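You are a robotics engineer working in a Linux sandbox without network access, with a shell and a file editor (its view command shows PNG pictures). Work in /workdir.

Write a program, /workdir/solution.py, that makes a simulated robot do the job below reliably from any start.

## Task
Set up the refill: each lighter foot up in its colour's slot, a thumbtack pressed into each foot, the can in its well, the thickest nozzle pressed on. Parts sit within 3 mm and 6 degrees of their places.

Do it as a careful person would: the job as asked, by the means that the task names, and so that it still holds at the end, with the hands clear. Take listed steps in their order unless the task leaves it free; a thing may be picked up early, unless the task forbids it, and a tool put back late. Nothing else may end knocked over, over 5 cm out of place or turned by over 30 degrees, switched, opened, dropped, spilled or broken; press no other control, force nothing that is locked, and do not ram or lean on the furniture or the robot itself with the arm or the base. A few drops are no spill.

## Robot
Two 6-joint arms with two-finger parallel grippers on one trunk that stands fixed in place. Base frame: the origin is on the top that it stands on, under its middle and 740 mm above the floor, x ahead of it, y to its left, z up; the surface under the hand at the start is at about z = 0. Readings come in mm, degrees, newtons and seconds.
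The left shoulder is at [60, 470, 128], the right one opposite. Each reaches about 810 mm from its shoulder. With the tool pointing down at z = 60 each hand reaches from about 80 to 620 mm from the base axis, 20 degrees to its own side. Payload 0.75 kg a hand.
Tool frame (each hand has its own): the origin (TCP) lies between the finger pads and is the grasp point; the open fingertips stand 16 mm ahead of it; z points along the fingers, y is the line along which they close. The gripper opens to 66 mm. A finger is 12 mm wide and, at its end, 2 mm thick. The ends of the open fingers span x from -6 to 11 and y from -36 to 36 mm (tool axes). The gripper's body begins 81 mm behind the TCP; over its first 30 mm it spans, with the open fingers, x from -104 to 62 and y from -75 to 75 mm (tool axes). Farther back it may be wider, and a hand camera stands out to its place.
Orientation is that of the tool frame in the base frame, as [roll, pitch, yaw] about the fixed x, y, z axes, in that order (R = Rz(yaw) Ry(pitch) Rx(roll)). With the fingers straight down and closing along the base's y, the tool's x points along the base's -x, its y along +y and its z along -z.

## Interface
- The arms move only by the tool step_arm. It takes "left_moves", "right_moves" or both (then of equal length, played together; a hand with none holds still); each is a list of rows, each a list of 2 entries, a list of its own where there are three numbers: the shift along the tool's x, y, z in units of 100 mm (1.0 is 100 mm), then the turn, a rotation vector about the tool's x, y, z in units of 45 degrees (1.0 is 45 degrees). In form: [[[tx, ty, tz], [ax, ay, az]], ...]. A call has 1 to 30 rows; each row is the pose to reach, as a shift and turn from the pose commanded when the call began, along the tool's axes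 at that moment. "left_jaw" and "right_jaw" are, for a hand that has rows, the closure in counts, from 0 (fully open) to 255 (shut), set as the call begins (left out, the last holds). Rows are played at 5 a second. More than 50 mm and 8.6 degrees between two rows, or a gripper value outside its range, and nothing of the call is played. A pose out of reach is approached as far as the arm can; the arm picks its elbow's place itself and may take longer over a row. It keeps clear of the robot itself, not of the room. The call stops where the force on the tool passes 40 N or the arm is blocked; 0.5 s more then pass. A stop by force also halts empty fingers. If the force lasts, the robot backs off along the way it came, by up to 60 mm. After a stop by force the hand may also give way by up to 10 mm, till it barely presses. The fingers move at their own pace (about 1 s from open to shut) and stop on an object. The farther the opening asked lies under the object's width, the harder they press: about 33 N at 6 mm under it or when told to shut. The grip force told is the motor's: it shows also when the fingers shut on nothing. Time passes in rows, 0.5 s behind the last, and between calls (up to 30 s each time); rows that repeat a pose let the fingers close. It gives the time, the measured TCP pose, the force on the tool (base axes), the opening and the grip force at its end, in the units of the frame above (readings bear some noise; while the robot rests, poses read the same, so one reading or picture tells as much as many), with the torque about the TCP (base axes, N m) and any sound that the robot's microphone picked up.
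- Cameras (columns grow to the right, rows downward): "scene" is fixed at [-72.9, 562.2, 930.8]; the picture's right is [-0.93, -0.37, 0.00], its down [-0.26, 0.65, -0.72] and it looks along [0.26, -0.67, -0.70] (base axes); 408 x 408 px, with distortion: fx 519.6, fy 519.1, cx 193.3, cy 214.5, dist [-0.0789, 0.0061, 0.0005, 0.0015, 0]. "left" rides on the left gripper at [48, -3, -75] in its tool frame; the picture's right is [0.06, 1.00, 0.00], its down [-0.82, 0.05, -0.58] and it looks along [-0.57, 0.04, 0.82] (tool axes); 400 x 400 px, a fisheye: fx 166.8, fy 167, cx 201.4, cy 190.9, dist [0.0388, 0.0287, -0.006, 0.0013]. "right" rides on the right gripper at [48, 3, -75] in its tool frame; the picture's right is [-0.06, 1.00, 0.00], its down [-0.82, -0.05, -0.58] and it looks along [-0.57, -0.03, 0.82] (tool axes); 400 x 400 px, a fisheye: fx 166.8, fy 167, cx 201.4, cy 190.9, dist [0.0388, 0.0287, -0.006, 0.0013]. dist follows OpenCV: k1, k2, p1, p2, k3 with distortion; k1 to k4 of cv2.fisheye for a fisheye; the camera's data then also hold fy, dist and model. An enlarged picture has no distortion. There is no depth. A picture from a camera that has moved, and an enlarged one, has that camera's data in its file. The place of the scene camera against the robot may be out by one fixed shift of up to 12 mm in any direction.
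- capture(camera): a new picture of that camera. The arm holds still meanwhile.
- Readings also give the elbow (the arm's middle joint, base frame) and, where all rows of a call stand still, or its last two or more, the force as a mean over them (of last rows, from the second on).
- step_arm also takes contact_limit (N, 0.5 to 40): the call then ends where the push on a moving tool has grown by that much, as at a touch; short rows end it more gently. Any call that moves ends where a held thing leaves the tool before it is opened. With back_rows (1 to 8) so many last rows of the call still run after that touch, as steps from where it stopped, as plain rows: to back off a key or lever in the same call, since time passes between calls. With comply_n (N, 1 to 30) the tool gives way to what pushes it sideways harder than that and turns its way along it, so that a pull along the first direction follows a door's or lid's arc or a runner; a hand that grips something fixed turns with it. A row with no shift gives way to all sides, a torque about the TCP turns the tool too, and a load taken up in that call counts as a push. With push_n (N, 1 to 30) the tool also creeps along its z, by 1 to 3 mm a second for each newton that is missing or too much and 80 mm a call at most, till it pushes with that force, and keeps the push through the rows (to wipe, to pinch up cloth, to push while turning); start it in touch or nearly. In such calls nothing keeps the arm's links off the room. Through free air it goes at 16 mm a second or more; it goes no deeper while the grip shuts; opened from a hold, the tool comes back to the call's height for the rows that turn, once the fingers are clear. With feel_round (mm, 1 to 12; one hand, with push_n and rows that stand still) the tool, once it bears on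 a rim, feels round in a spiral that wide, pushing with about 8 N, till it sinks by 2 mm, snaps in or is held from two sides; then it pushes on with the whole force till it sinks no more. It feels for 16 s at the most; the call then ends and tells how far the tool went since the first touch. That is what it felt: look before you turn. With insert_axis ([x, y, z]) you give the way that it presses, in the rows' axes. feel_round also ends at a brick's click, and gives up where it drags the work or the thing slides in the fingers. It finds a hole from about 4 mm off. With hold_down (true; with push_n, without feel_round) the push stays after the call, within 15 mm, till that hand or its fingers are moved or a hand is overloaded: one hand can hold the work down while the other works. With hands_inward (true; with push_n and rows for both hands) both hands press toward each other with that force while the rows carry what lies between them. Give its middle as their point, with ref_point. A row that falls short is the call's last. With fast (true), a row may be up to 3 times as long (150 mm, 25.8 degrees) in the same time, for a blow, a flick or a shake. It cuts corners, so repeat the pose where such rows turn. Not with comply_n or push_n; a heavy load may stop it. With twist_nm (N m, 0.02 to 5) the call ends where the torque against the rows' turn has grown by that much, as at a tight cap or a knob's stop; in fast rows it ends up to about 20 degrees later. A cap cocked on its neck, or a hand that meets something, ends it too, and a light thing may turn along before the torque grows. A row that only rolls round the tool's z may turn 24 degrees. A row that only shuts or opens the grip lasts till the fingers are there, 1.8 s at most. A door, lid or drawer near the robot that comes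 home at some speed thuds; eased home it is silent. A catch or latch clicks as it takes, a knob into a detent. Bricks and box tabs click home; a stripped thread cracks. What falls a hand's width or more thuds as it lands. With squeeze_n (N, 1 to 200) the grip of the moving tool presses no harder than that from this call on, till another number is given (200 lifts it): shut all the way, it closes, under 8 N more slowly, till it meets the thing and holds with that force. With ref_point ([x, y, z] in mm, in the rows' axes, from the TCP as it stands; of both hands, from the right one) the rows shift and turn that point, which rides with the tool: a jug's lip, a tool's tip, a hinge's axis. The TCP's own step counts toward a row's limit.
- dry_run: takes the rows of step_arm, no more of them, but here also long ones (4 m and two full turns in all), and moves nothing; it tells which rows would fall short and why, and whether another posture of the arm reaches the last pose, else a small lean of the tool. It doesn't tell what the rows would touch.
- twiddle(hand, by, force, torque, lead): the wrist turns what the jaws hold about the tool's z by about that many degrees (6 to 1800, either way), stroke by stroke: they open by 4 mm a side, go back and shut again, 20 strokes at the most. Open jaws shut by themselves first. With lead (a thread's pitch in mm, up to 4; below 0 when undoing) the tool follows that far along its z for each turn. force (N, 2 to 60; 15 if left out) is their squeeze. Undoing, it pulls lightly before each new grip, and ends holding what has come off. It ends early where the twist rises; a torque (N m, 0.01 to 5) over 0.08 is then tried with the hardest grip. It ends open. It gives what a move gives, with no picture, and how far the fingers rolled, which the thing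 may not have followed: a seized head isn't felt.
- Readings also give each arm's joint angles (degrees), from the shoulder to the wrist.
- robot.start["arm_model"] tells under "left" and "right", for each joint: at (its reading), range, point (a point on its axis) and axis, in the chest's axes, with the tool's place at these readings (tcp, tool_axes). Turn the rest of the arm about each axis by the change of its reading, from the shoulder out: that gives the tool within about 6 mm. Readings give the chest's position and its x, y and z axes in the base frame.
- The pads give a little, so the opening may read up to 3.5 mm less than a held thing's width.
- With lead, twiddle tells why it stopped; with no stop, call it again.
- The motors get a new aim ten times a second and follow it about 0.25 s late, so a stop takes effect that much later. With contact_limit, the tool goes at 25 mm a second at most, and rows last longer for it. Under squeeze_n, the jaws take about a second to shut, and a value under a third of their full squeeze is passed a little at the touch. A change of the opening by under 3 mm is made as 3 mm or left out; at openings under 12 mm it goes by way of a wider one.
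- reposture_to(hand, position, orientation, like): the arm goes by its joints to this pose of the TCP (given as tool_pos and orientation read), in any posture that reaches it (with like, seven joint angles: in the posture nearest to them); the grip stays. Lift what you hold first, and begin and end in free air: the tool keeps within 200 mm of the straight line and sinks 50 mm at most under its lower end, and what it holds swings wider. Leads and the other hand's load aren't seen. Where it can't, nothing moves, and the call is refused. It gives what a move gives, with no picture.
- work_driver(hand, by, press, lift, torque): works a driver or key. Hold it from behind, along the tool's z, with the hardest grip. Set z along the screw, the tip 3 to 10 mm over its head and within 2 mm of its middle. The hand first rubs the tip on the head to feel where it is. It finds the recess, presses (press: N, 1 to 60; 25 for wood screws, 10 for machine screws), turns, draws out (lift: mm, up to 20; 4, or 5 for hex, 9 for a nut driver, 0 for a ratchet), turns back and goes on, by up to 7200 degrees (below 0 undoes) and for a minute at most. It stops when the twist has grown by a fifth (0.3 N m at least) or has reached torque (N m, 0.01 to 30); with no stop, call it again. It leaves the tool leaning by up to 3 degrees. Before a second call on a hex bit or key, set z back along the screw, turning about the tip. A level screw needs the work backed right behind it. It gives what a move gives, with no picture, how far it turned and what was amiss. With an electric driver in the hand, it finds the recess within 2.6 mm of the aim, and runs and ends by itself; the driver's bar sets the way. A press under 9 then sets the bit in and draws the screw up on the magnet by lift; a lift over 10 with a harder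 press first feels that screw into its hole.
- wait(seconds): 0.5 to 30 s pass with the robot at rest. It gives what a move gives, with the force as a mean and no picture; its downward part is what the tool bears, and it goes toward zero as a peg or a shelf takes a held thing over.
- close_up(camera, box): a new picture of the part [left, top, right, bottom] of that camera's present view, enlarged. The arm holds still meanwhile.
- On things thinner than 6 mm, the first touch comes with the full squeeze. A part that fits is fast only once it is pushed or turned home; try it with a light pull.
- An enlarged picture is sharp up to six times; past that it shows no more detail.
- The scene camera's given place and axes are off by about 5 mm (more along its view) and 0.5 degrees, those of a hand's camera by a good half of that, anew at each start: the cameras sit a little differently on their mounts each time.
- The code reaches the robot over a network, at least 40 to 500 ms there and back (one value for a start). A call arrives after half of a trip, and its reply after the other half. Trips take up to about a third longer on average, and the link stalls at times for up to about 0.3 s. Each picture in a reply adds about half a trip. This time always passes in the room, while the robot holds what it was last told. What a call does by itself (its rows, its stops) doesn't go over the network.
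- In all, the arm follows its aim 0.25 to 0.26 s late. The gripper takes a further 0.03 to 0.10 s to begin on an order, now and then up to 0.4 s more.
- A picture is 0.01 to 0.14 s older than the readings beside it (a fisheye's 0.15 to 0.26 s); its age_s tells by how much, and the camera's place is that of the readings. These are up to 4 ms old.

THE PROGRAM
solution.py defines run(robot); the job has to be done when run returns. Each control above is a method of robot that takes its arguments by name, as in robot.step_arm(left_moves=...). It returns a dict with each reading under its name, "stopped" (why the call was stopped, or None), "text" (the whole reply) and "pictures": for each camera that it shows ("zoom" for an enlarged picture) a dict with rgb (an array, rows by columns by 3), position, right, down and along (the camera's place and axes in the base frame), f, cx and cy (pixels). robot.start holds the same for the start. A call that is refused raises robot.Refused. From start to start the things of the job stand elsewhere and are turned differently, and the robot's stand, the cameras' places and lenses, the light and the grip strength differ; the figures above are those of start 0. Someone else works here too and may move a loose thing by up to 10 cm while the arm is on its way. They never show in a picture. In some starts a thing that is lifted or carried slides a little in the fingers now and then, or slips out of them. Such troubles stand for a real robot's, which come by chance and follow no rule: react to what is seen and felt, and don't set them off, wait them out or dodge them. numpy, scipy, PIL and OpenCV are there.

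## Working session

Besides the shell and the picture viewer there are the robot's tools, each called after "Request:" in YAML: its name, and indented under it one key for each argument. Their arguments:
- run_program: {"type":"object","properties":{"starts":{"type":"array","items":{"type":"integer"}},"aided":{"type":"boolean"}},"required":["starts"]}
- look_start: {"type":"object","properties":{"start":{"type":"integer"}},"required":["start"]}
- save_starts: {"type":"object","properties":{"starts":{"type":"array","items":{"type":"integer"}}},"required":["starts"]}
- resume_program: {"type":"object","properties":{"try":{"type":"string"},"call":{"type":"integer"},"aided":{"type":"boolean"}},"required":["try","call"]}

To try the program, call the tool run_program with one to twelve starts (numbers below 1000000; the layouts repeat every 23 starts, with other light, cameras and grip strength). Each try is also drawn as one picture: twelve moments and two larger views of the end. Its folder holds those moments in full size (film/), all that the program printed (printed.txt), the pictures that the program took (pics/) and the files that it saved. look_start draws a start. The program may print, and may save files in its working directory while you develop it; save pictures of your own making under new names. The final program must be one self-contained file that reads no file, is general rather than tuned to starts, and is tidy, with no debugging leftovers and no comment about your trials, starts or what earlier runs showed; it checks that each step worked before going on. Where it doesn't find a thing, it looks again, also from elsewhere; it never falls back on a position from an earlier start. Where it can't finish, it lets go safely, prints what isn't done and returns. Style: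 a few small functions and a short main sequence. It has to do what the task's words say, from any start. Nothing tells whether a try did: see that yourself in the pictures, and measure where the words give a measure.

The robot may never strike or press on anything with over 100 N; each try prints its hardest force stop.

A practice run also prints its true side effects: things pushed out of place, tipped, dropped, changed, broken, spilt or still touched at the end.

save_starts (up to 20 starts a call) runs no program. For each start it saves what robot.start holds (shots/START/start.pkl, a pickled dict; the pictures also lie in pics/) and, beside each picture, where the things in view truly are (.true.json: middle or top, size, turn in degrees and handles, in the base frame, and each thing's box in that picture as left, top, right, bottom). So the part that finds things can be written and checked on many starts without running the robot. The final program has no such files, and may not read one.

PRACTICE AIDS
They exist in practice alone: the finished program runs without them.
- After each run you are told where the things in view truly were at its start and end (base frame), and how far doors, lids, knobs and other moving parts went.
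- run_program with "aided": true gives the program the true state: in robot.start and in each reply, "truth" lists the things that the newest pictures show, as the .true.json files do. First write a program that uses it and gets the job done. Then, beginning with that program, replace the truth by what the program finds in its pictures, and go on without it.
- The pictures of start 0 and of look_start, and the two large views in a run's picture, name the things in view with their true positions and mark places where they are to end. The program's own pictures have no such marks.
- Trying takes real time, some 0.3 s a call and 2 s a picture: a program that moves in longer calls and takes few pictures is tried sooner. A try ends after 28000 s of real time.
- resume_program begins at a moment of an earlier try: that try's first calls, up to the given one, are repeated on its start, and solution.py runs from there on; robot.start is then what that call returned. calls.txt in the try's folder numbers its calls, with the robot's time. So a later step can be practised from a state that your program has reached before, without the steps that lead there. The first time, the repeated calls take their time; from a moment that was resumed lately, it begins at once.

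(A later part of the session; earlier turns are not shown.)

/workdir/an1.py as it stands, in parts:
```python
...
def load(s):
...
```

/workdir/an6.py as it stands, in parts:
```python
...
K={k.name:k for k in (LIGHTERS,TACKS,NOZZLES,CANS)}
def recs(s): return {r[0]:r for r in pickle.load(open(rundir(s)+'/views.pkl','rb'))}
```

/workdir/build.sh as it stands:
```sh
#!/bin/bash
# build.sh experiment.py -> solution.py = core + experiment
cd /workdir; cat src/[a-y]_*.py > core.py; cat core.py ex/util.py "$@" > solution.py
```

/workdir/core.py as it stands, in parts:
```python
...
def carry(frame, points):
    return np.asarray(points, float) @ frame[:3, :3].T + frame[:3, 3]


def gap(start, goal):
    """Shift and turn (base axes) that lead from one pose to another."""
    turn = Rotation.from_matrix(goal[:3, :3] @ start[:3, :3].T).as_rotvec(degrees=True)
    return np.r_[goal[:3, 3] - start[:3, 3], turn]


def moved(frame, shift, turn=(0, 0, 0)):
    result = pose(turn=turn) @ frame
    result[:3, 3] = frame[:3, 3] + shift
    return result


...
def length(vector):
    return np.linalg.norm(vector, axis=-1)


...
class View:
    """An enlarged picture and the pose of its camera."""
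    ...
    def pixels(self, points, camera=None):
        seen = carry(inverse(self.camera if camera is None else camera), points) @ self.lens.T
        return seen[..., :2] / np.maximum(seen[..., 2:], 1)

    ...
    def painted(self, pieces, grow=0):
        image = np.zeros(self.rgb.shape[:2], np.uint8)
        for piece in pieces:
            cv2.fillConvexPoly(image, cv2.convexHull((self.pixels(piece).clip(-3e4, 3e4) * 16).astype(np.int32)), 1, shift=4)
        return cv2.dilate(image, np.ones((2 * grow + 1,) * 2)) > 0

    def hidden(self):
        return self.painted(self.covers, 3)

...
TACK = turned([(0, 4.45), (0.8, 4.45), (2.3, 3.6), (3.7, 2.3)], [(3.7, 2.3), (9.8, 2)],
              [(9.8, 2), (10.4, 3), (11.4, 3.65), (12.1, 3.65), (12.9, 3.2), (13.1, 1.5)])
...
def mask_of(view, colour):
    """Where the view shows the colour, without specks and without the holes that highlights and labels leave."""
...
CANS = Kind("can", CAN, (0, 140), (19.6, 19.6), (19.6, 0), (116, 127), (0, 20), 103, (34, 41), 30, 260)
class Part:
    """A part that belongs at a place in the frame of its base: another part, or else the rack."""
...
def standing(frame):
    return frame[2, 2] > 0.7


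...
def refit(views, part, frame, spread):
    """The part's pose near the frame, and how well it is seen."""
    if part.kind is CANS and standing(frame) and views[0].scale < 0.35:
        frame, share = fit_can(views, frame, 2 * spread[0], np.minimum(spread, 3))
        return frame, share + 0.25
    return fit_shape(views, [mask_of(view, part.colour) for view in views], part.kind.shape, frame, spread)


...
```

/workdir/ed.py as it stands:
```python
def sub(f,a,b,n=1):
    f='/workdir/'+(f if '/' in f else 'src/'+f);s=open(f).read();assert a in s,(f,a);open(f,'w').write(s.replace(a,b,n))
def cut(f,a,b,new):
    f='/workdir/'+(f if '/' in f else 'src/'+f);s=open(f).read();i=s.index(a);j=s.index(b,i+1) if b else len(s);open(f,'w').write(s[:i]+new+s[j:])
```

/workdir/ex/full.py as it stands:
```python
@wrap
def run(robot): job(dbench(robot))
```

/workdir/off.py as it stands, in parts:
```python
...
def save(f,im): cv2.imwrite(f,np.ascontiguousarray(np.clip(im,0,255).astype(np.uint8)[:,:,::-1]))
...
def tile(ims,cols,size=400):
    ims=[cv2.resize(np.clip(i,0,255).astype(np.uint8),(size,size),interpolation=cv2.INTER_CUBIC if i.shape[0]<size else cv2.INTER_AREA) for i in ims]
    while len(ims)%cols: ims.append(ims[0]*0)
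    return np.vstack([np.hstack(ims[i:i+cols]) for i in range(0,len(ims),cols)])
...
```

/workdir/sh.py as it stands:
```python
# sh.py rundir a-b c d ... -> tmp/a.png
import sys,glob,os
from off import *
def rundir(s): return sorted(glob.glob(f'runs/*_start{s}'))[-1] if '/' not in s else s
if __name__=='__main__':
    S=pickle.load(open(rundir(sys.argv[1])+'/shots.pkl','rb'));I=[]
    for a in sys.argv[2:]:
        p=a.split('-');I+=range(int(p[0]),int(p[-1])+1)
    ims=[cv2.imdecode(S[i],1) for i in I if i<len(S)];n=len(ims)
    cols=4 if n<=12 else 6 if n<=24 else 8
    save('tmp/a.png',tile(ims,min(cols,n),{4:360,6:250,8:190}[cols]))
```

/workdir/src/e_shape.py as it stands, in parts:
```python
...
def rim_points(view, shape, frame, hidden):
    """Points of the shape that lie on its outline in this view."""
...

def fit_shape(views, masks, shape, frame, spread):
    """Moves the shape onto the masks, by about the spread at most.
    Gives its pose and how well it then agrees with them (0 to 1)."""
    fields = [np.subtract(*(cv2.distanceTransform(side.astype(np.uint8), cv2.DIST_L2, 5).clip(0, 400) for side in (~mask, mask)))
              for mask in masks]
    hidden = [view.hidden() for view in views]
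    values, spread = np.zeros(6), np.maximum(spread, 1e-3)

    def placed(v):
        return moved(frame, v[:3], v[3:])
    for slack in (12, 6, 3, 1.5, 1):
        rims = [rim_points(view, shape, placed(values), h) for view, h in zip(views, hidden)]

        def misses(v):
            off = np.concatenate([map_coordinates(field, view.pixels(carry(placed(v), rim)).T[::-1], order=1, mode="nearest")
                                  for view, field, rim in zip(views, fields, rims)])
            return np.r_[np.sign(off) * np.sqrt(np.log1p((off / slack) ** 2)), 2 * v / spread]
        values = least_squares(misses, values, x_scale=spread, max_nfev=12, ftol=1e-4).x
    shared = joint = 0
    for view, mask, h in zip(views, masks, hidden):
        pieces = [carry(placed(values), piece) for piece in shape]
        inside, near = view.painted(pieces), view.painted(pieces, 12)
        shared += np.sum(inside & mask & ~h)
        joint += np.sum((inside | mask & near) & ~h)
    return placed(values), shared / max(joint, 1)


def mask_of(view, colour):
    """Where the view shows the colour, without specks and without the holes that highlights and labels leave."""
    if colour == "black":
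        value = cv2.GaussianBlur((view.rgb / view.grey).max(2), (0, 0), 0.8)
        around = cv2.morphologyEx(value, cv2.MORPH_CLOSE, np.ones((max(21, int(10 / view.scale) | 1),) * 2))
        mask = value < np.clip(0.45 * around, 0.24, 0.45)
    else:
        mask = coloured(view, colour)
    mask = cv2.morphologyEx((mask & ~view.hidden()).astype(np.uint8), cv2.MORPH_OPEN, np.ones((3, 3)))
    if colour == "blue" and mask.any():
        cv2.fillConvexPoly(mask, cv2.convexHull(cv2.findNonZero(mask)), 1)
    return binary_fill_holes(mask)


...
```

View /workdir/tmp/a.png

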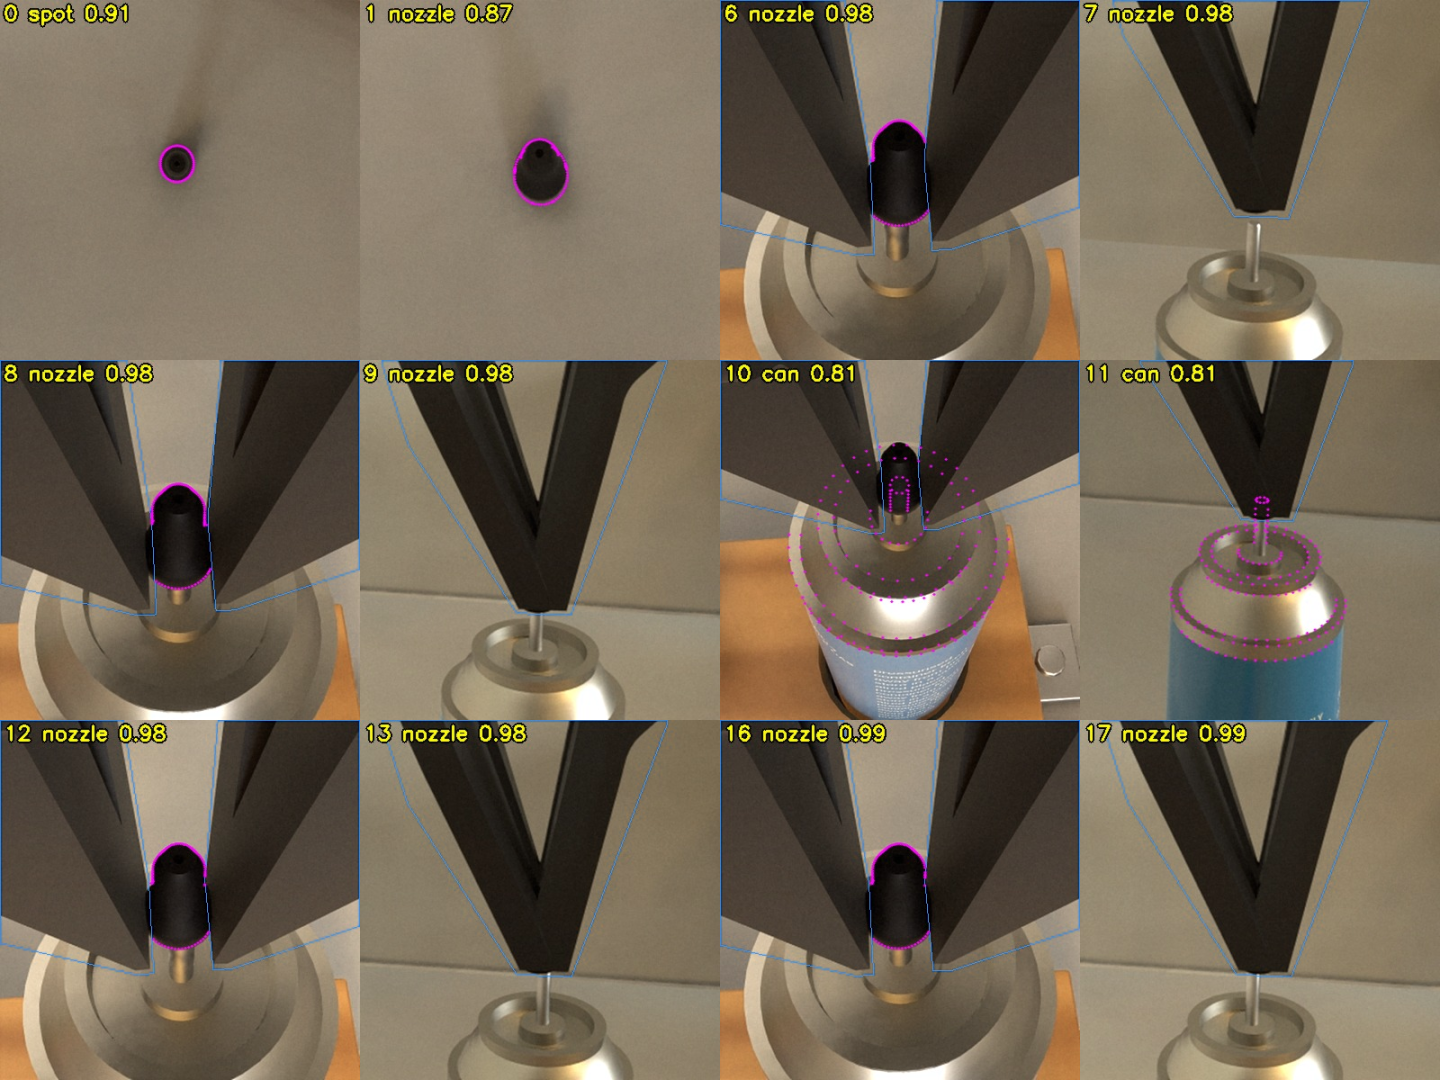

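```bash
cd /workdir && rm -f tmp/a.png; python sh.py runs/033_start1 51-54 121-128; sed 's/  */ /g' runs/033_start1/log.txt | grep -n "@5[1-4]" ; sed 's/  */ /g' runs/033_start1/log.txt | sed -n '/@133/,$p' | cut -c1-170 | head -40;  sed 's/  */ /g' runs/033_start7/log.txt | sed -n '/install blue/,/install black/p' | grep -v "^ *[a-z]" | cut -c1-200 | tail -14
```

```text
116: 809 #468 refit@51 thumbta [ 6.5 -7.8 89.7] tilt[-0.6 -0. ] yaw0 0.80 moved [ 0. 0.6 0.1 -0.2 -0.2 0. ]
118: 818 #476 refit@53 thumbta [ 6.4 -8.2 89.8] tilt[-0.9 0.4] yaw0 0.50 moved [-0.1 -0.4 0.1 -0.4 -0.2 0. ]
3046 #1846 refit@133 can [ 4.9 -68.2 59. ] tilt[-1.3 -0.6] yaw0 0.82 moved [-0.2 -0.2 -0. -0.3 -0. 0. ]
3052 #1848 close_in 2 [-0.3 -0.2 0.7] [ 0.3 -0.3 0.1]
3052 #1850 refit@135 can [ 0.8 -74.8 38.5] tilt[0.1 0.6] yaw-0 0.76 moved [ 0.6 0.1 0.2 -0.3 -0.2 0. ]
3061 #1859 push 26.7:2(0.8,0.8) 22.7:3(0.6,0.7) 18.2:3(0.6,0.4) 12.5:2 8.9:2 7.8:2 5.7:3 4.3:6 4.3:12 lat [0.5 0.6] F [ 1.4 1. 12.3] w 37.6
3078 #1860 feel [-0.2 0.1 4. 1. -0.4 1. ] [5.6 6.9 9.8]
3078 #1862 refit@137 can [ 0.7 -73.1 10. ] tilt[-0.5 -0.7] yaw1 0.47 moved [ 0.1 0.1 -0.1 -0.2 -0.1 -0. ]
3079 #1863 !! the blue can doesn't go in
3079 #1863 Trying again: the blue can doesn't go in.
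3092 #1869 spare_place blue can <right open54>
3092 #1871 = [ -20. -280. 0.] tilt[-0. 0.] yaw1 
3103 #1880 push 12.0:3(0.7,-0.5) 9.7:2(0.4,-0.7) 7.1:3(-0.4,-0.0) 5.3:6 5.1:11 lat [-0.1 0.3] F [-5. -0.3 10.7] w 38.0
3114 #1889 spot@139 ['[ -11.3 -274. 0. ] tilt[0. 0.] yaw0 0.70']
3118 #1893 refit@140 can [ -4.1 -274.2 0. ] tilt[ 0. -0.] yaw1 0.91 moved [ 7.3 -0.2 0. 0. 0. 0.9]
3118 #1894 pick blue can <right open54>
3123 #1898 refit@141 can [ -4. -274.5 0. ] tilt[ 0. -0.] yaw2 0.96 moved [ 0.1 -0.2 0. 0. 0. 0.8]
3133 #1903 close_in 2 [-1.2 0.4 0.5] [-0.1 -0.2 0.2]
3138 #1906 ** right stopped in row 5 (right hand): the held thing left the tool; None [ -5.6 -276.5 148.8] [ 2.2 -0.1 0.5]
3138 #1906 !! the right arm was stopped: stopped in row 5 (right hand): the held thing left the tool; the commanded pose is now the measured one
3138 #1906 Trying again: the right arm was stopped: stopped in row 5 (right hand): the held thing left the tool; the commanded pose is now the measured one.
3148 #1914 spot@142 ['[ -19.8 -276.4 -0. ] tilt[0. 0.] yaw0 0.67']
3152 #1918 refit@143 can [ -12.2 -277.2 0. ] tilt[ 0. -0.] yaw1 0.88 moved [ 7.6 -0.8 0. 0. 0. 0.9]
3152 #1919 pick blue can <right open54>
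3157 #1923 refit@144 can [ -12.4 -277. 0. ] tilt[ 0. -0.] yaw2 0.97 moved [-0.2 0.2 0. 0. 0. 0.9]
3167 #1928 close_in 2 [-0.7 0.2 2.1] [ 0.3 -0.2 0.1]
3171 #1931 = None [ -9. -277. 113.] head1 lean0 roll180 w37.6
3171 #1931 insert blue can
3189 #1942 refit@145 can [ 1.4 -69.9 55.5] tilt[-0.3 0.2] yaw0 0.83 moved [-0.6 0.1 0.6 -0.1 -0.3 0. ]
3195 #1944 close_in 2 [-0.1 -0.2 -0.6] [-0. 0.2 0.3]
3195 #1946 refit@147 can [ 0.3 -74.9 39.3] tilt[-0.5 0.1] yaw-0 0.82 moved [ 0.2 -0. -0.3 -0.1 -0.2 -0. ]
3207 #1958 push 28.5:2(-0.1,0.8) 24.2:3(-0.2,0.5) 19.2:1(0.0,0.6) 15.7:4 10.7:2 7.8:3 4.4:2 2.6:2 2.1:3 0.0:4 -0.1:8 -0.2:9 lat [-0.6 0.2] F [-3.9 -3.5 8.7] w 37.6
3207 #1960 refit@149 can [ -0.1 -74.9 6.3] tilt[0.1 0.4] yaw-0 0.48 moved [ 0.5 -0.1 0.5 -0.4 0.1 0. ]
3217 #1970 refit@151 can [ 6.1 -69. 60.1] tilt[-1.6 -0.6] yaw0 0.77 moved [ 0.8 -0. -0.3 -0.4 0.1 -0. ]
3227 #1973 close_in 3 [ 0. -0.9 -0.4] [-0.2 0.3 0.1]
3227 #1975 refit@153 can [ 1.3 -74.1 39.4] tilt[-0.4 0.1] yaw-0 0.71 moved [ 1.3 0. 0. -0.3 -0.1 -0. ]
3232 #1976 close_in 1 [0.5 0.1 0.1] [-0. -0.3 0.1]
3232 #1978 refit@155 can [ 0.1 -75. 38.7] tilt[-0.3 0.4] yaw-0 0.74 moved [ 0.6 0.1 -0.2 -0.4 -0.6 0. ]
3233 #1979 push 28.9:8(-0.1,1.1) lat [-0.1 1.1] F [0.9 1.9 8.3] w 37.6
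3250 #1980 feel [ 1.3 0.8 28. 0.5 -0.3 1.1] [ 4.1 5.5 10.8]
3250 #1982 refit@157 can [ 2. -73. 34.1] tilt[-0.8 -0.4] yaw1 0.74 moved [ 0.2 0.3 0.1 -0.2 -0.5 0. ]
3260 #1992 refit@159 can [ 7.3 -68.8 60.1] tilt[-1.5 -0.9] yaw0 0.78 moved [ 0.8 -0.2 0.6 -0.1 -0.3 0. ]
1896 #1163 close_in 2 [ 0.1 -0.2 1.1] [-0.1 -0.2 0.2]
1896 #1165 refit@151 can [ 0.1 -75. 37.7] tilt[0.2 0.1] yaw-15 0.72 moved [ 0.1 -0.2 -0.1 -0.2 -0.1 -0. ]
1908 #1177 push 28.2:3(0.2,0.0) 22.9:2(0.0,-0.3) 18.3:2(-0.4,-0.7) 13.5:2 10.4:2 7.9:2 6.0:3 4.3:3 2.7:3 1.2:3 0.3:6 0.3:9 lat [-0. -0.8] F [-1. -1.7 9.4] w 37.8
1908 #1179 refit@153 can [ 0.3 -76. 6.1] tilt[-0.4 0.4] yaw-15 0.56 moved [ 0.2 0.1 -0.2 -0.2 -0.3 -0. ]
1912 #1181 inspect blue can
1921 #1188 refit@155 can [ 3.1 -76.3 5.6] tilt[-1. 0.2] yaw-15 0.83 moved [ 2.8 -0.3 -0.5 0.2 -0.6 -0. ]
1921 #1188 = [ 3.1 -1.3 -0.4] [-1. 0.2 0. ] 
1921 #1188 settle blue can
1950 #1200 close_in 3 [-0.5 0.3 0.1] [ 0. -0.1 0.2]
1952 #1202 push -0.9:11(0.6,-0.3) lat [ 0.6 -0.3] F [ 3.2 1.3 11.1] w 37.8
1967 #1208 inspect blue can
1975 #1215 refit@157 can [ 0.1 -76. 5.9] tilt[0.1 0. ] yaw-15 0.96 moved [-3. 0.3 0.3 0.1 1.1 -0. ]
1975 #1215 = [ 0.1 -1. -0.1] [0.1 0. 0. ] 
1975 #1215 install black nozzle
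```

View /workdir/tmp/a.png

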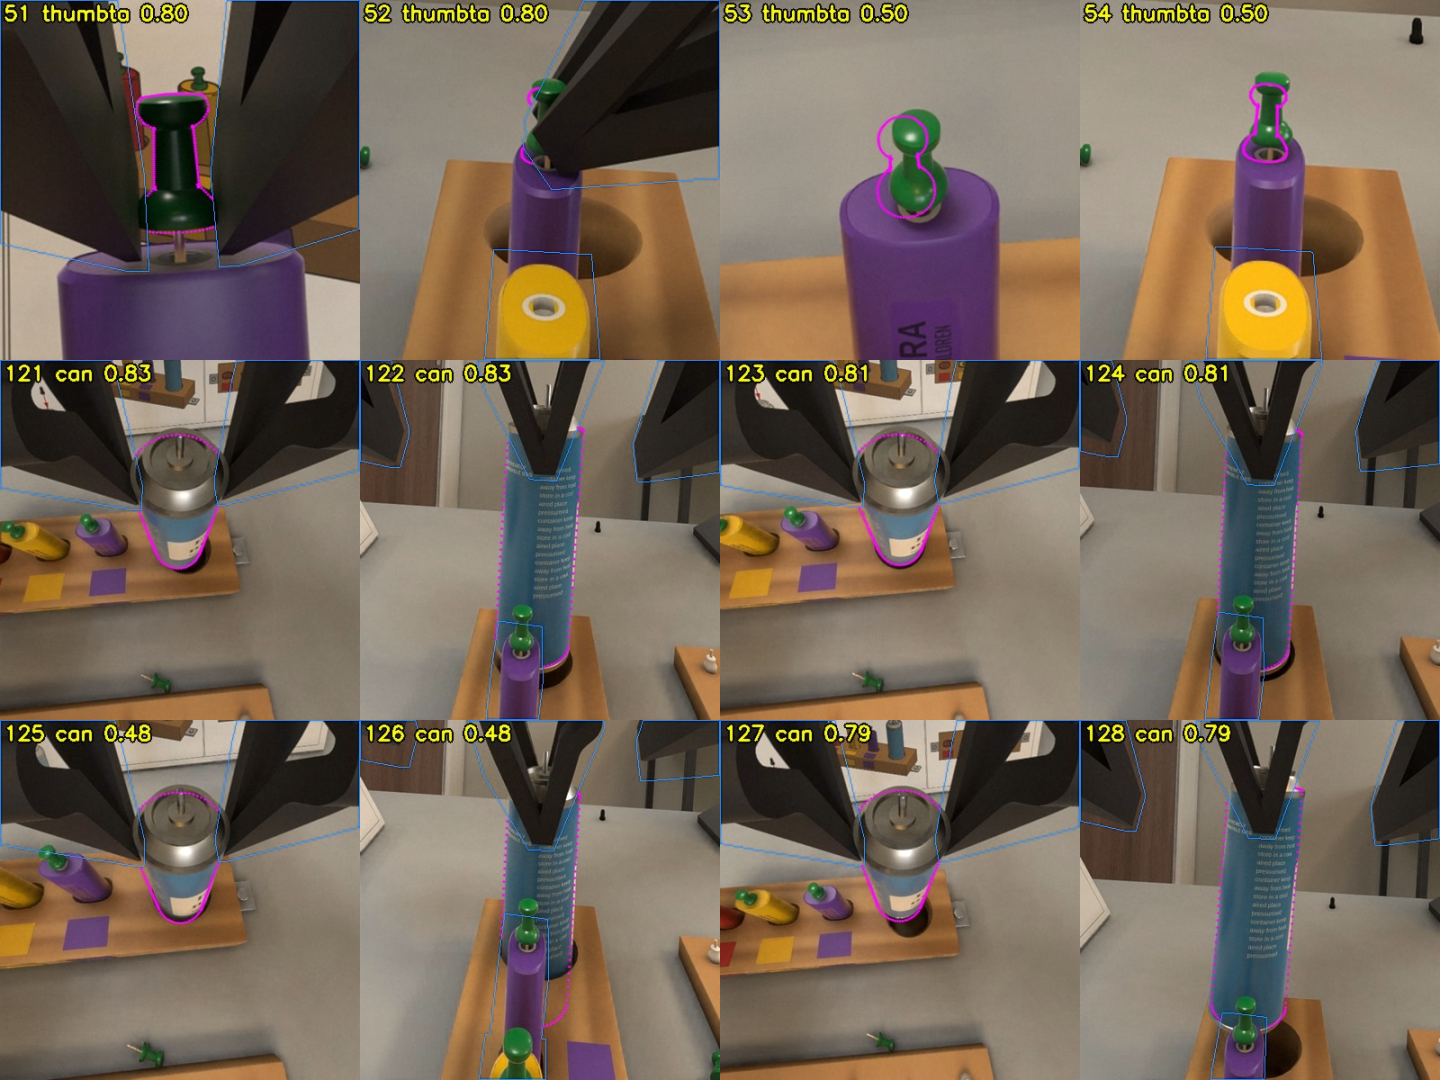

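```bash
cd /workdir && rm -f tmp/a.png; cat an6.py | head -30; python - <<'E'
from off import *
V=pickle.load(open('runs/033_start1/views.pkl','rb'))
r=[v for v in V if v[0]==53][0]
ims=[cv2.resize(d['rgb'][40:300,70:330],(620,620),interpolation=cv2.INTER_CUBIC) for d in r[1]]
save('tmp/a.png',np.hstack(ims));print(r[1][0]['rgb'].shape)
E
```

```text
from sh import *
K={k.name:k for k in (LIGHTERS,TACKS,NOZZLES,CANS)}
def recs(s): return {r[0]:r for r in pickle.load(open(rundir(s)+'/views.pkl','rb'))}
(400, 400, 3)
```

View /workdir/tmp/a.png

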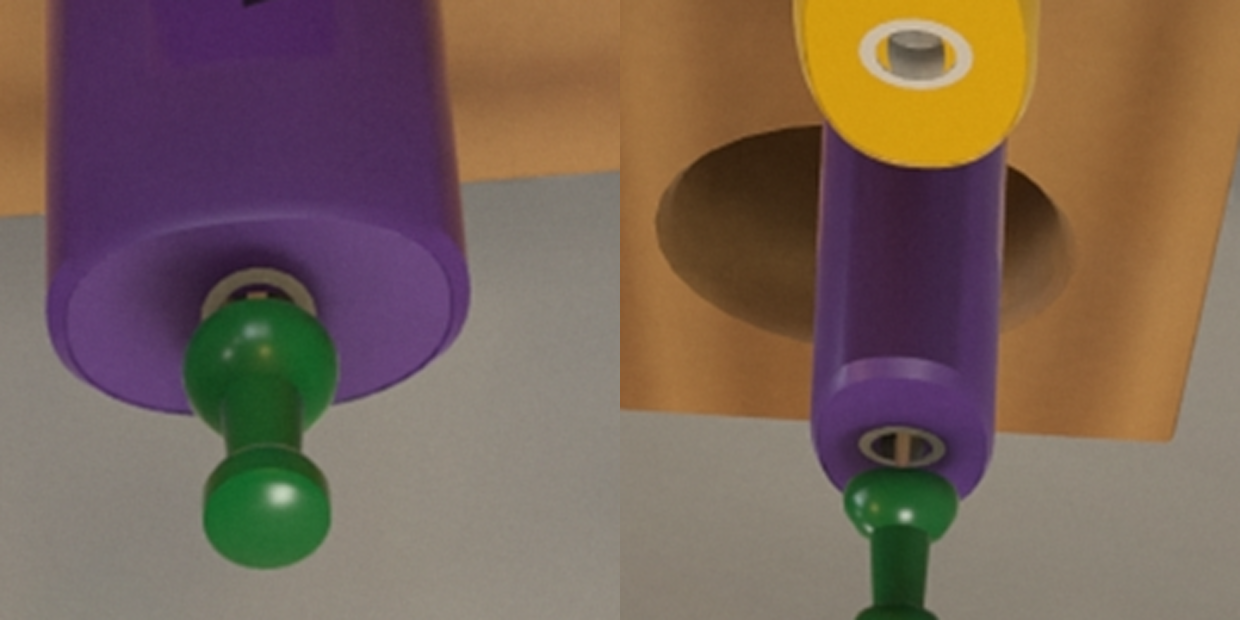

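```bash
cd /workdir && cat off.py | head -30; cat > an7.py <<'E'
from an6 import *
import core,time
def mk(d):
    v=View.__new__(View);v.__dict__.update(d);return v
def refits(run):
    for k,r in recs(run).items():
        if len(r)==8: yield k,[mk(d) for d in r[1]],Part(K[r[2]],r[3],(0,0,0)),r[4],r[5],r[6],r[7]
if __name__=='__main__':
    for k,views,part,frame,spread,F,sc in refits('runs/033_start1'):
        if k!=53: continue
        ls=core.least_squares
        def dbg(f,x0,**kw):
            r=ls(f,x0,**kw);print(r.x,r.nfev,r.status,'%.1f -> %.1f'%((f(x0)**2).sum()/2,r.cost),len(r.fun));return r
        core.least_squares=dbg
        print(refit(views,part,frame,spread)[1])
        ms=[mask_of(v,'green') for v in views];print([m.sum() for m in ms],[v.hidden().sum() for v in views])
        save('tmp/a.png',np.hstack([np.dstack([m*255,v.hidden()*255,v.painted([carry(frame,p) for p in TACK])*255]).astype(np.uint8) for m,v in zip(ms,views)]))
E
python an7.py
```

```text
import pickle,numpy as np,cv2,sys,glob
from core import *
np.set_printoptions(precision=2,suppress=True,linewidth=200)
def mkview(d):
    v=View.__new__(View);v.__dict__.update(d);return v
def save(f,im): cv2.imwrite(f,np.ascontiguousarray(np.clip(im,0,255).astype(np.uint8)[:,:,::-1]))
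def ortho(v,x0,x1,y0,y1,z,s):
    xs=x1-(np.arange(int((x1-x0)*s))+.5)/s;ys=y1-(np.arange(int((y1-y0)*s))+.5)/s
    Xx,Yy=np.meshgrid(xs,ys,indexing='ij');P=np.stack([Xx,Yy,np.full(Xx.shape,z)],-1)
    uv=v.pixels(P).astype(np.float32)
    return cv2.remap(v.rgb,uv[...,0],uv[...,1],cv2.INTER_CUBIC),v.holds(P)
def grid(im,x1,y1,s,step=10):
    im=np.clip(im,0,255).astype(np.uint8).copy();o=im.copy()
    for i in range(0,im.shape[0],int(step*s)): cv2.line(o,(0,i),(im.shape[1],i),(0,255,255),1);cv2.putText(im,str(int(x1-i/s)),(0,i),0,.35,(255,255,255),1)
    for j in range(0,im.shape[1],int(step*s)): cv2.line(o,(j,0),(j,im.shape[0]),(0,255,255),1);cv2.putText(im,str(int(y1-j/s)),(j,10+10*(j//int(step*s)%2)),0,.35,(255,255,255),1)
    return cv2.addWeighted(im,.8,o,.2,0)
def tile(ims,cols,size=400):
    ims=[cv2.resize(np.clip(i,0,255).astype(np.uint8),(size,size),interpolation=cv2.INTER_CUBIC if i.shape[0]<size else cv2.INTER_AREA) for i in ims]
    while len(ims)%cols: ims.append(ims[0]*0)
    return np.vstack([np.hstack(ims[i:i+cols]) for i in range(0,len(ims),cols)])
def drawn(v,shape,frame,covers=(),gain=1.3):
    im=np.clip(v.rgb*gain,0,255).astype(np.uint8).copy()
    h=painted(v,covers,3)
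    cv2.drawContours(im,cv2.findContours(h.astype(np.uint8),0,1)[0],-1,(0,120,255),1)
    for p in v.pixels(carry(frame,rim_points(v,shape,frame,h))): cv2.circle(im,tuple((p*16).astype(int)),12,(255,0,255),-1,16,4)
    return im
[-0.1  -0.08  0.11 -0.05  0.11  0.  ] 12 0 107.8 -> 104.4 379
[-0.1  -0.08  0.11 -0.05  0.11  0.  ] 12 0 236.1 -> 236.1 379
[-0.1  -0.08  0.11 -0.05  0.11  0.  ] 12 0 424.9 -> 424.9 379
[-0.09 -0.41  0.12 -0.39 -0.23  0.  ] 12 0 650.4 -> 628.9 379
[-0.09 -0.41  0.12 -0.39 -0.23  0.  ] 12 0 768.2 -> 768.2 379
0.495799853907962
[np.int64(5411), np.int64(2871)] [np.int64(0), np.int64(14791)]
```

```bash
cd /workdir && python - <<'E'
from ed import *
cut('e_shape.py','def fit_shape','def mask_of','''def fit_shape(views, masks, shape, frame, spread):
    """Moves the shape onto the masks, by about the spread at most.
    Gives its pose and how well it then agrees with them (0 to 1)."""
    fields = [np.subtract(*(cv2.distanceTransform(side.astype(np.uint8), cv2.DIST_L2, 5).clip(0, 400) for side in (~mask, mask)))
              for mask in masks]
    hidden = [view.hidden() for view in views]
    values = np.zeros(6)

    def placed(v):
        return moved(frame, *np.split(v * spread, 2))
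    for slack in (20, 8, 3, 1.5, 1):
        rims = [rim_points(view, shape, placed(values), h) for view, h in zip(views, hidden)]

        def misses(step):
            off = np.concatenate([map_coordinates(field, view.pixels(carry(placed(values + step), rim)).T[::-1], float, 1, "nearest")
                                  for view, field, rim in zip(views, fields, rims)])
            return np.r_[np.sign(off) * np.sqrt(np.log1p((off / slack) ** 2)), 2 * (values + step) / np.sqrt(slack)]
        values = values + least_squares(misses, np.zeros(6), max_nfev=12, ftol=1e-3).x
    shared = joint = 0
    for view, mask, h in zip(views, masks, hidden):
        pieces = [carry(placed(values), piece) for piece in shape]
        inside, near = view.painted(pieces), view.painted(pieces, 12)
        shared += np.sum(inside & mask & ~h)
        joint += np.sum((inside | mask & near) & ~h)
    return placed(values), shared / max(joint, 1)


''')
E
./build.sh ex/full.py; cat > an8.py <<'E'
from an7 import *
np.set_printoptions(precision=1)
for run in sys.argv[1:]:
  for k,views,part,frame,spread,F,sc in refits(run):
    if part.kind is CANS and views[0].scale<.35: continue
    t=time.time();G,s=refit(views,part,frame,spread)
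    d=gap(F,G)
    if length(d[:3])>.7 or abs(s-sc)>.03 or length(d[3:])>2: print(k,part.kind.name[:5],len(views),'%.2f>%.2f'%(sc,s),d,'tilt',np.degrees(G[:2,2]) if standing(G) else '')
E
python an8.py runs/033_start1 | sed 's/  */ /g' | head -70
```

```text
11 light 2 0.91>0.94 [ 0.1 0.1 -0.2 -0. 4.8 -0. ] tilt [2.7 0.3]
13 light 2 0.82>0.86 [-0.4 0.3 -0.7 -5.8 0.5 -0. ] tilt [-2.3 5.7]
15 light 2 0.84>0.86 [-0. 0. -0.7 -5.1 0.1 -0. ] tilt [-3.4 4.4]
27 light 2 0.94>0.94 [ 0.2 0.1 0.7 3.1 0.3 -0. ] tilt [ 0.5 -3.1]
35 light 2 0.92>0.96 [ 0.3 -0.5 0.1 -0.1 4. 0. ] tilt [ 1.7 -0.3]
37 light 2 0.81>0.86 [-0.6 0.6 -1.2 -7.1 -0.6 -0. ] tilt [-3.4 6.3]
39 light 2 0.94>0.92 [ 0.1 0.6 -1.2 -9.3 0.2 0.2] tilt [-0.2 7.9]
47 thumb 2 0.81>0.86 [-1.9 0.4 0.2 4.4 5.7 0. ] tilt [ 5.5 -3.6]
49 thumb 2 0.79>0.84 [-1.3 0.4 0.1 4.3 6.2 0. ] tilt [ 5.5 -4.2]
51 thumb 2 0.80>0.82 [-0.8 0. 0. -0. 5.1 -0. ] tilt [4.5 0. ]
53 thumb 2 0.50>0.94 [-0.9 -2. 2.1 0.3 0.8 -0. ] tilt [-0. 0.1]
71 thumb 2 0.52>0.54 [0.4 0.2 0.8 2.2 7.8 0. ] tilt [ 6.6 -3.4]
77 thumb 2 0.80>0.81 [-0.8 0.1 0.1 0.9 0.8 0. ] tilt [-0.4 -0.1]
79 thumb 2 0.82>0.84 [-0.8 0.2 0.1 1.1 1.2 -0. ] tilt [ 1.5 -1.5]
81 thumb 2 0.81>0.76 [ 2.2 0. -0.2 1.3 -3.7 0. ] tilt [-4. -1.3]
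121 can 2 0.83>0.83 [-0.3 -2.1 -1.7 -0.5 -0.1 -0. ] tilt [-0.6 0.4]
123 can 2 0.81>0.81 [ 0.3 -0.8 -0.4 -1.1 -0.4 -0. ] tilt [-0.6 1.3]
125 can 2 0.48>0.36 [ 19.7 -3.8 -3.2 1.2 -10.8 -0. ] tilt [-11. -1.6]
127 can 2 0.79>0.82 [ 1.9 -2.6 -2.2 -2. -1.8 -0. ] tilt [-3.5 0.2]
129 can 2 0.76>0.77 [ 1.6 -1.7 -2.4 -2.4 -1.1 -0. ] tilt [-1.8 2.7]
131 can 2 0.47>0.45 [13.3 -0.2 -5.2 -0.7 -8.9 0.1] tilt [-9.5 1.4]
133 can 2 0.82>0.83 [-0.1 -2.4 -2.1 -1. 0. -0. ] tilt [-1.3 0.4]
135 can 2 0.76>0.77 [ 0.4 -1.2 -1.3 -1. -0.4 -0. ] tilt [-0.2 1.6]
137 can 2 0.47>0.43 [14.4 -1. -2.2 -1.3 -9.8 0. ] tilt [-10.3 0.5]
145 can 2 0.83>0.84 [-0.5 -3.3 0.3 -1.5 0.4 -0. ] tilt [0.1 1.8]
147 can 2 0.82>0.82 [-0.4 -1.9 2.4 -2.1 0.3 -0. ] tilt [-0.1 2.2]
149 can 2 0.48>0.37 [ 19.3 -3.2 -0.6 0.6 -10.6 0. ] tilt [-10.4 -0.3]
151 can 2 0.77>0.82 [ 3.8 -2.5 0.8 -0.9 -2.6 0. ] tilt [-4.2 0.3]
153 can 2 0.71>0.75 [ 3.3 -2.3 1.6 -3.6 -2.6 0. ] tilt [-3. 3.6]
155 can 2 0.74>0.76 [ 2.2 -1.3 0.8 -1.5 -1.9 -0. ] tilt [-2.2 1.9]
157 can 2 0.74>0.75 [ 1.5 -2.2 2.2 -1.9 -1.1 -0. ] tilt [-1.9 1.5]
159 can 2 0.78>0.81 [ 1.7 -2.4 1.9 -2.7 -1.7 -0. ] tilt [-3.2 1.8]
161 can 2 0.74>0.75 [ 1.7 -2.8 1.4 -2.3 -1.2 -0. ] tilt [-2. 2.4]
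163 can 2 0.46>0.48 [-0. -2.2 -5.1 4.4 -0.5 0. ] tilt [-1.2 -3.8]
168 can 2 0.82>0.83 [-1. -3. 1.4 -1.6 0.3 -0. ] tilt [-0.7 1.9]
170 can 2 0.81>0.81 [-0.6 -1.5 2.4 -1.4 0.1 -0. ] tilt [0.2 1.3]
172 can 2 0.47>0.52 [ 0.6 -2.7 -6.4 4. -1. 0. ] tilt [-1. -3.8]
174 can 2 0.80>0.83 [ 2. -2.3 0.6 -0.3 -1.8 0. ] tilt [-3.6 -0.2]
176 can 2 0.75>0.78 [ 1.9 -2. -1. 0. -1.6 0. ] tilt [-2. 0.7]
178 can 2 0.48>0.53 [-0.1 -3.5 -6.9 4.9 -0.4 0. ] tilt [-1.4 -5.1]
180 can 2 0.54>0.65 [ 7.6 -1.2 2. 0.5 -5.7 0. ] tilt [-6.6 -1.9]
185 can 2 0.83>0.83 [-0.9 -2.7 2.2 -1.7 0.6 -0. ] tilt [-0.8 1.7]
187 can 2 0.81>0.81 [-0.2 -1.2 3.7 -1.7 0.1 0. ] tilt [0.1 2. ]
189 can 2 0.47>0.35 [ 20.4 -3.2 -0.7 0.8 -11.1 0. ] tilt [-10.8 -0.8]
191 can 2 0.77>0.82 [ 3.6 -2.1 0.6 -1.6 -2.5 0. ] tilt [-3.5 0.8]
193 can 2 0.74>0.78 [ 2. -2.2 -1.2 -0.2 -2.1 -0. ] tilt [-2.9 0.1]
195 can 2 0.77>0.78 [ 0.9 -1.6 -1. 0.2 -0.7 0. ] tilt [-1.9 0.1]
197 can 2 0.47>0.43 [ 16.6 -4.3 -5. 1.7 -10.3 -0. ] tilt [-10.7 -1.6]
199 can 2 0.80>0.82 [ 1.4 -2.1 0.3 -1.9 -1.1 -0. ] tilt [-2.3 1.1]
201 can 2 0.75>0.77 [ 1.5 -2.8 0.6 -0.9 -1.1 -0. ] tilt [-1.2 0.9]
203 can 2 0.46>0.41 [15.3 -4.9 -4.1 0.1 -8.9 -0. ] tilt [-9.2 -0.3]
```

```bash
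cd /workdir && cat >> an7.py <<'E'
def show(views,part,F,tag):
    out=[]
    for v in views:
        im=np.clip(v.rgb*(170./np.mean(v.grey)),0,255).astype(np.uint8).copy()
        cv2.drawContours(im,cv2.findContours(v.hidden().astype(np.uint8),0,1)[0],-1,(0,120,255),1)
        cv2.drawContours(im,cv2.findContours(mask_of(v,part.colour).astype(np.uint8),0,1)[0],-1,(0,255,0),1)
        for p in v.pixels(carry(F,rim_points(v,part.kind.shape,F,v.hidden()))): cv2.circle(im,tuple((p*16).astype(int)),14,(255,0,255),-1,16,4)
        if v.camera[2,1]>0: im=im[::-1,::-1].copy()
        cv2.putText(im,tag,(4,22),0,.75,(0,0,0),5);cv2.putText(im,tag,(4,22),0,.75,(255,255,0),2);out.append(im)
    return out
E
cat > an9.py <<'E'
from an7 import *
I=list(map(int,sys.argv[2:]));ims=[]
for k,views,part,frame,spread,F,sc in refits(sys.argv[1]):
    if k in I: G,s=refit(views,part,frame,spread);ims+=show(views,part,G,'%d %.2f'%(k,s))
save('tmp/a.png',tile(ims,4,380))
E
rm -f tmp/a.png; python an9.py runs/033_start1 11 13 39 47 147 153
```

```text
(no output)
```

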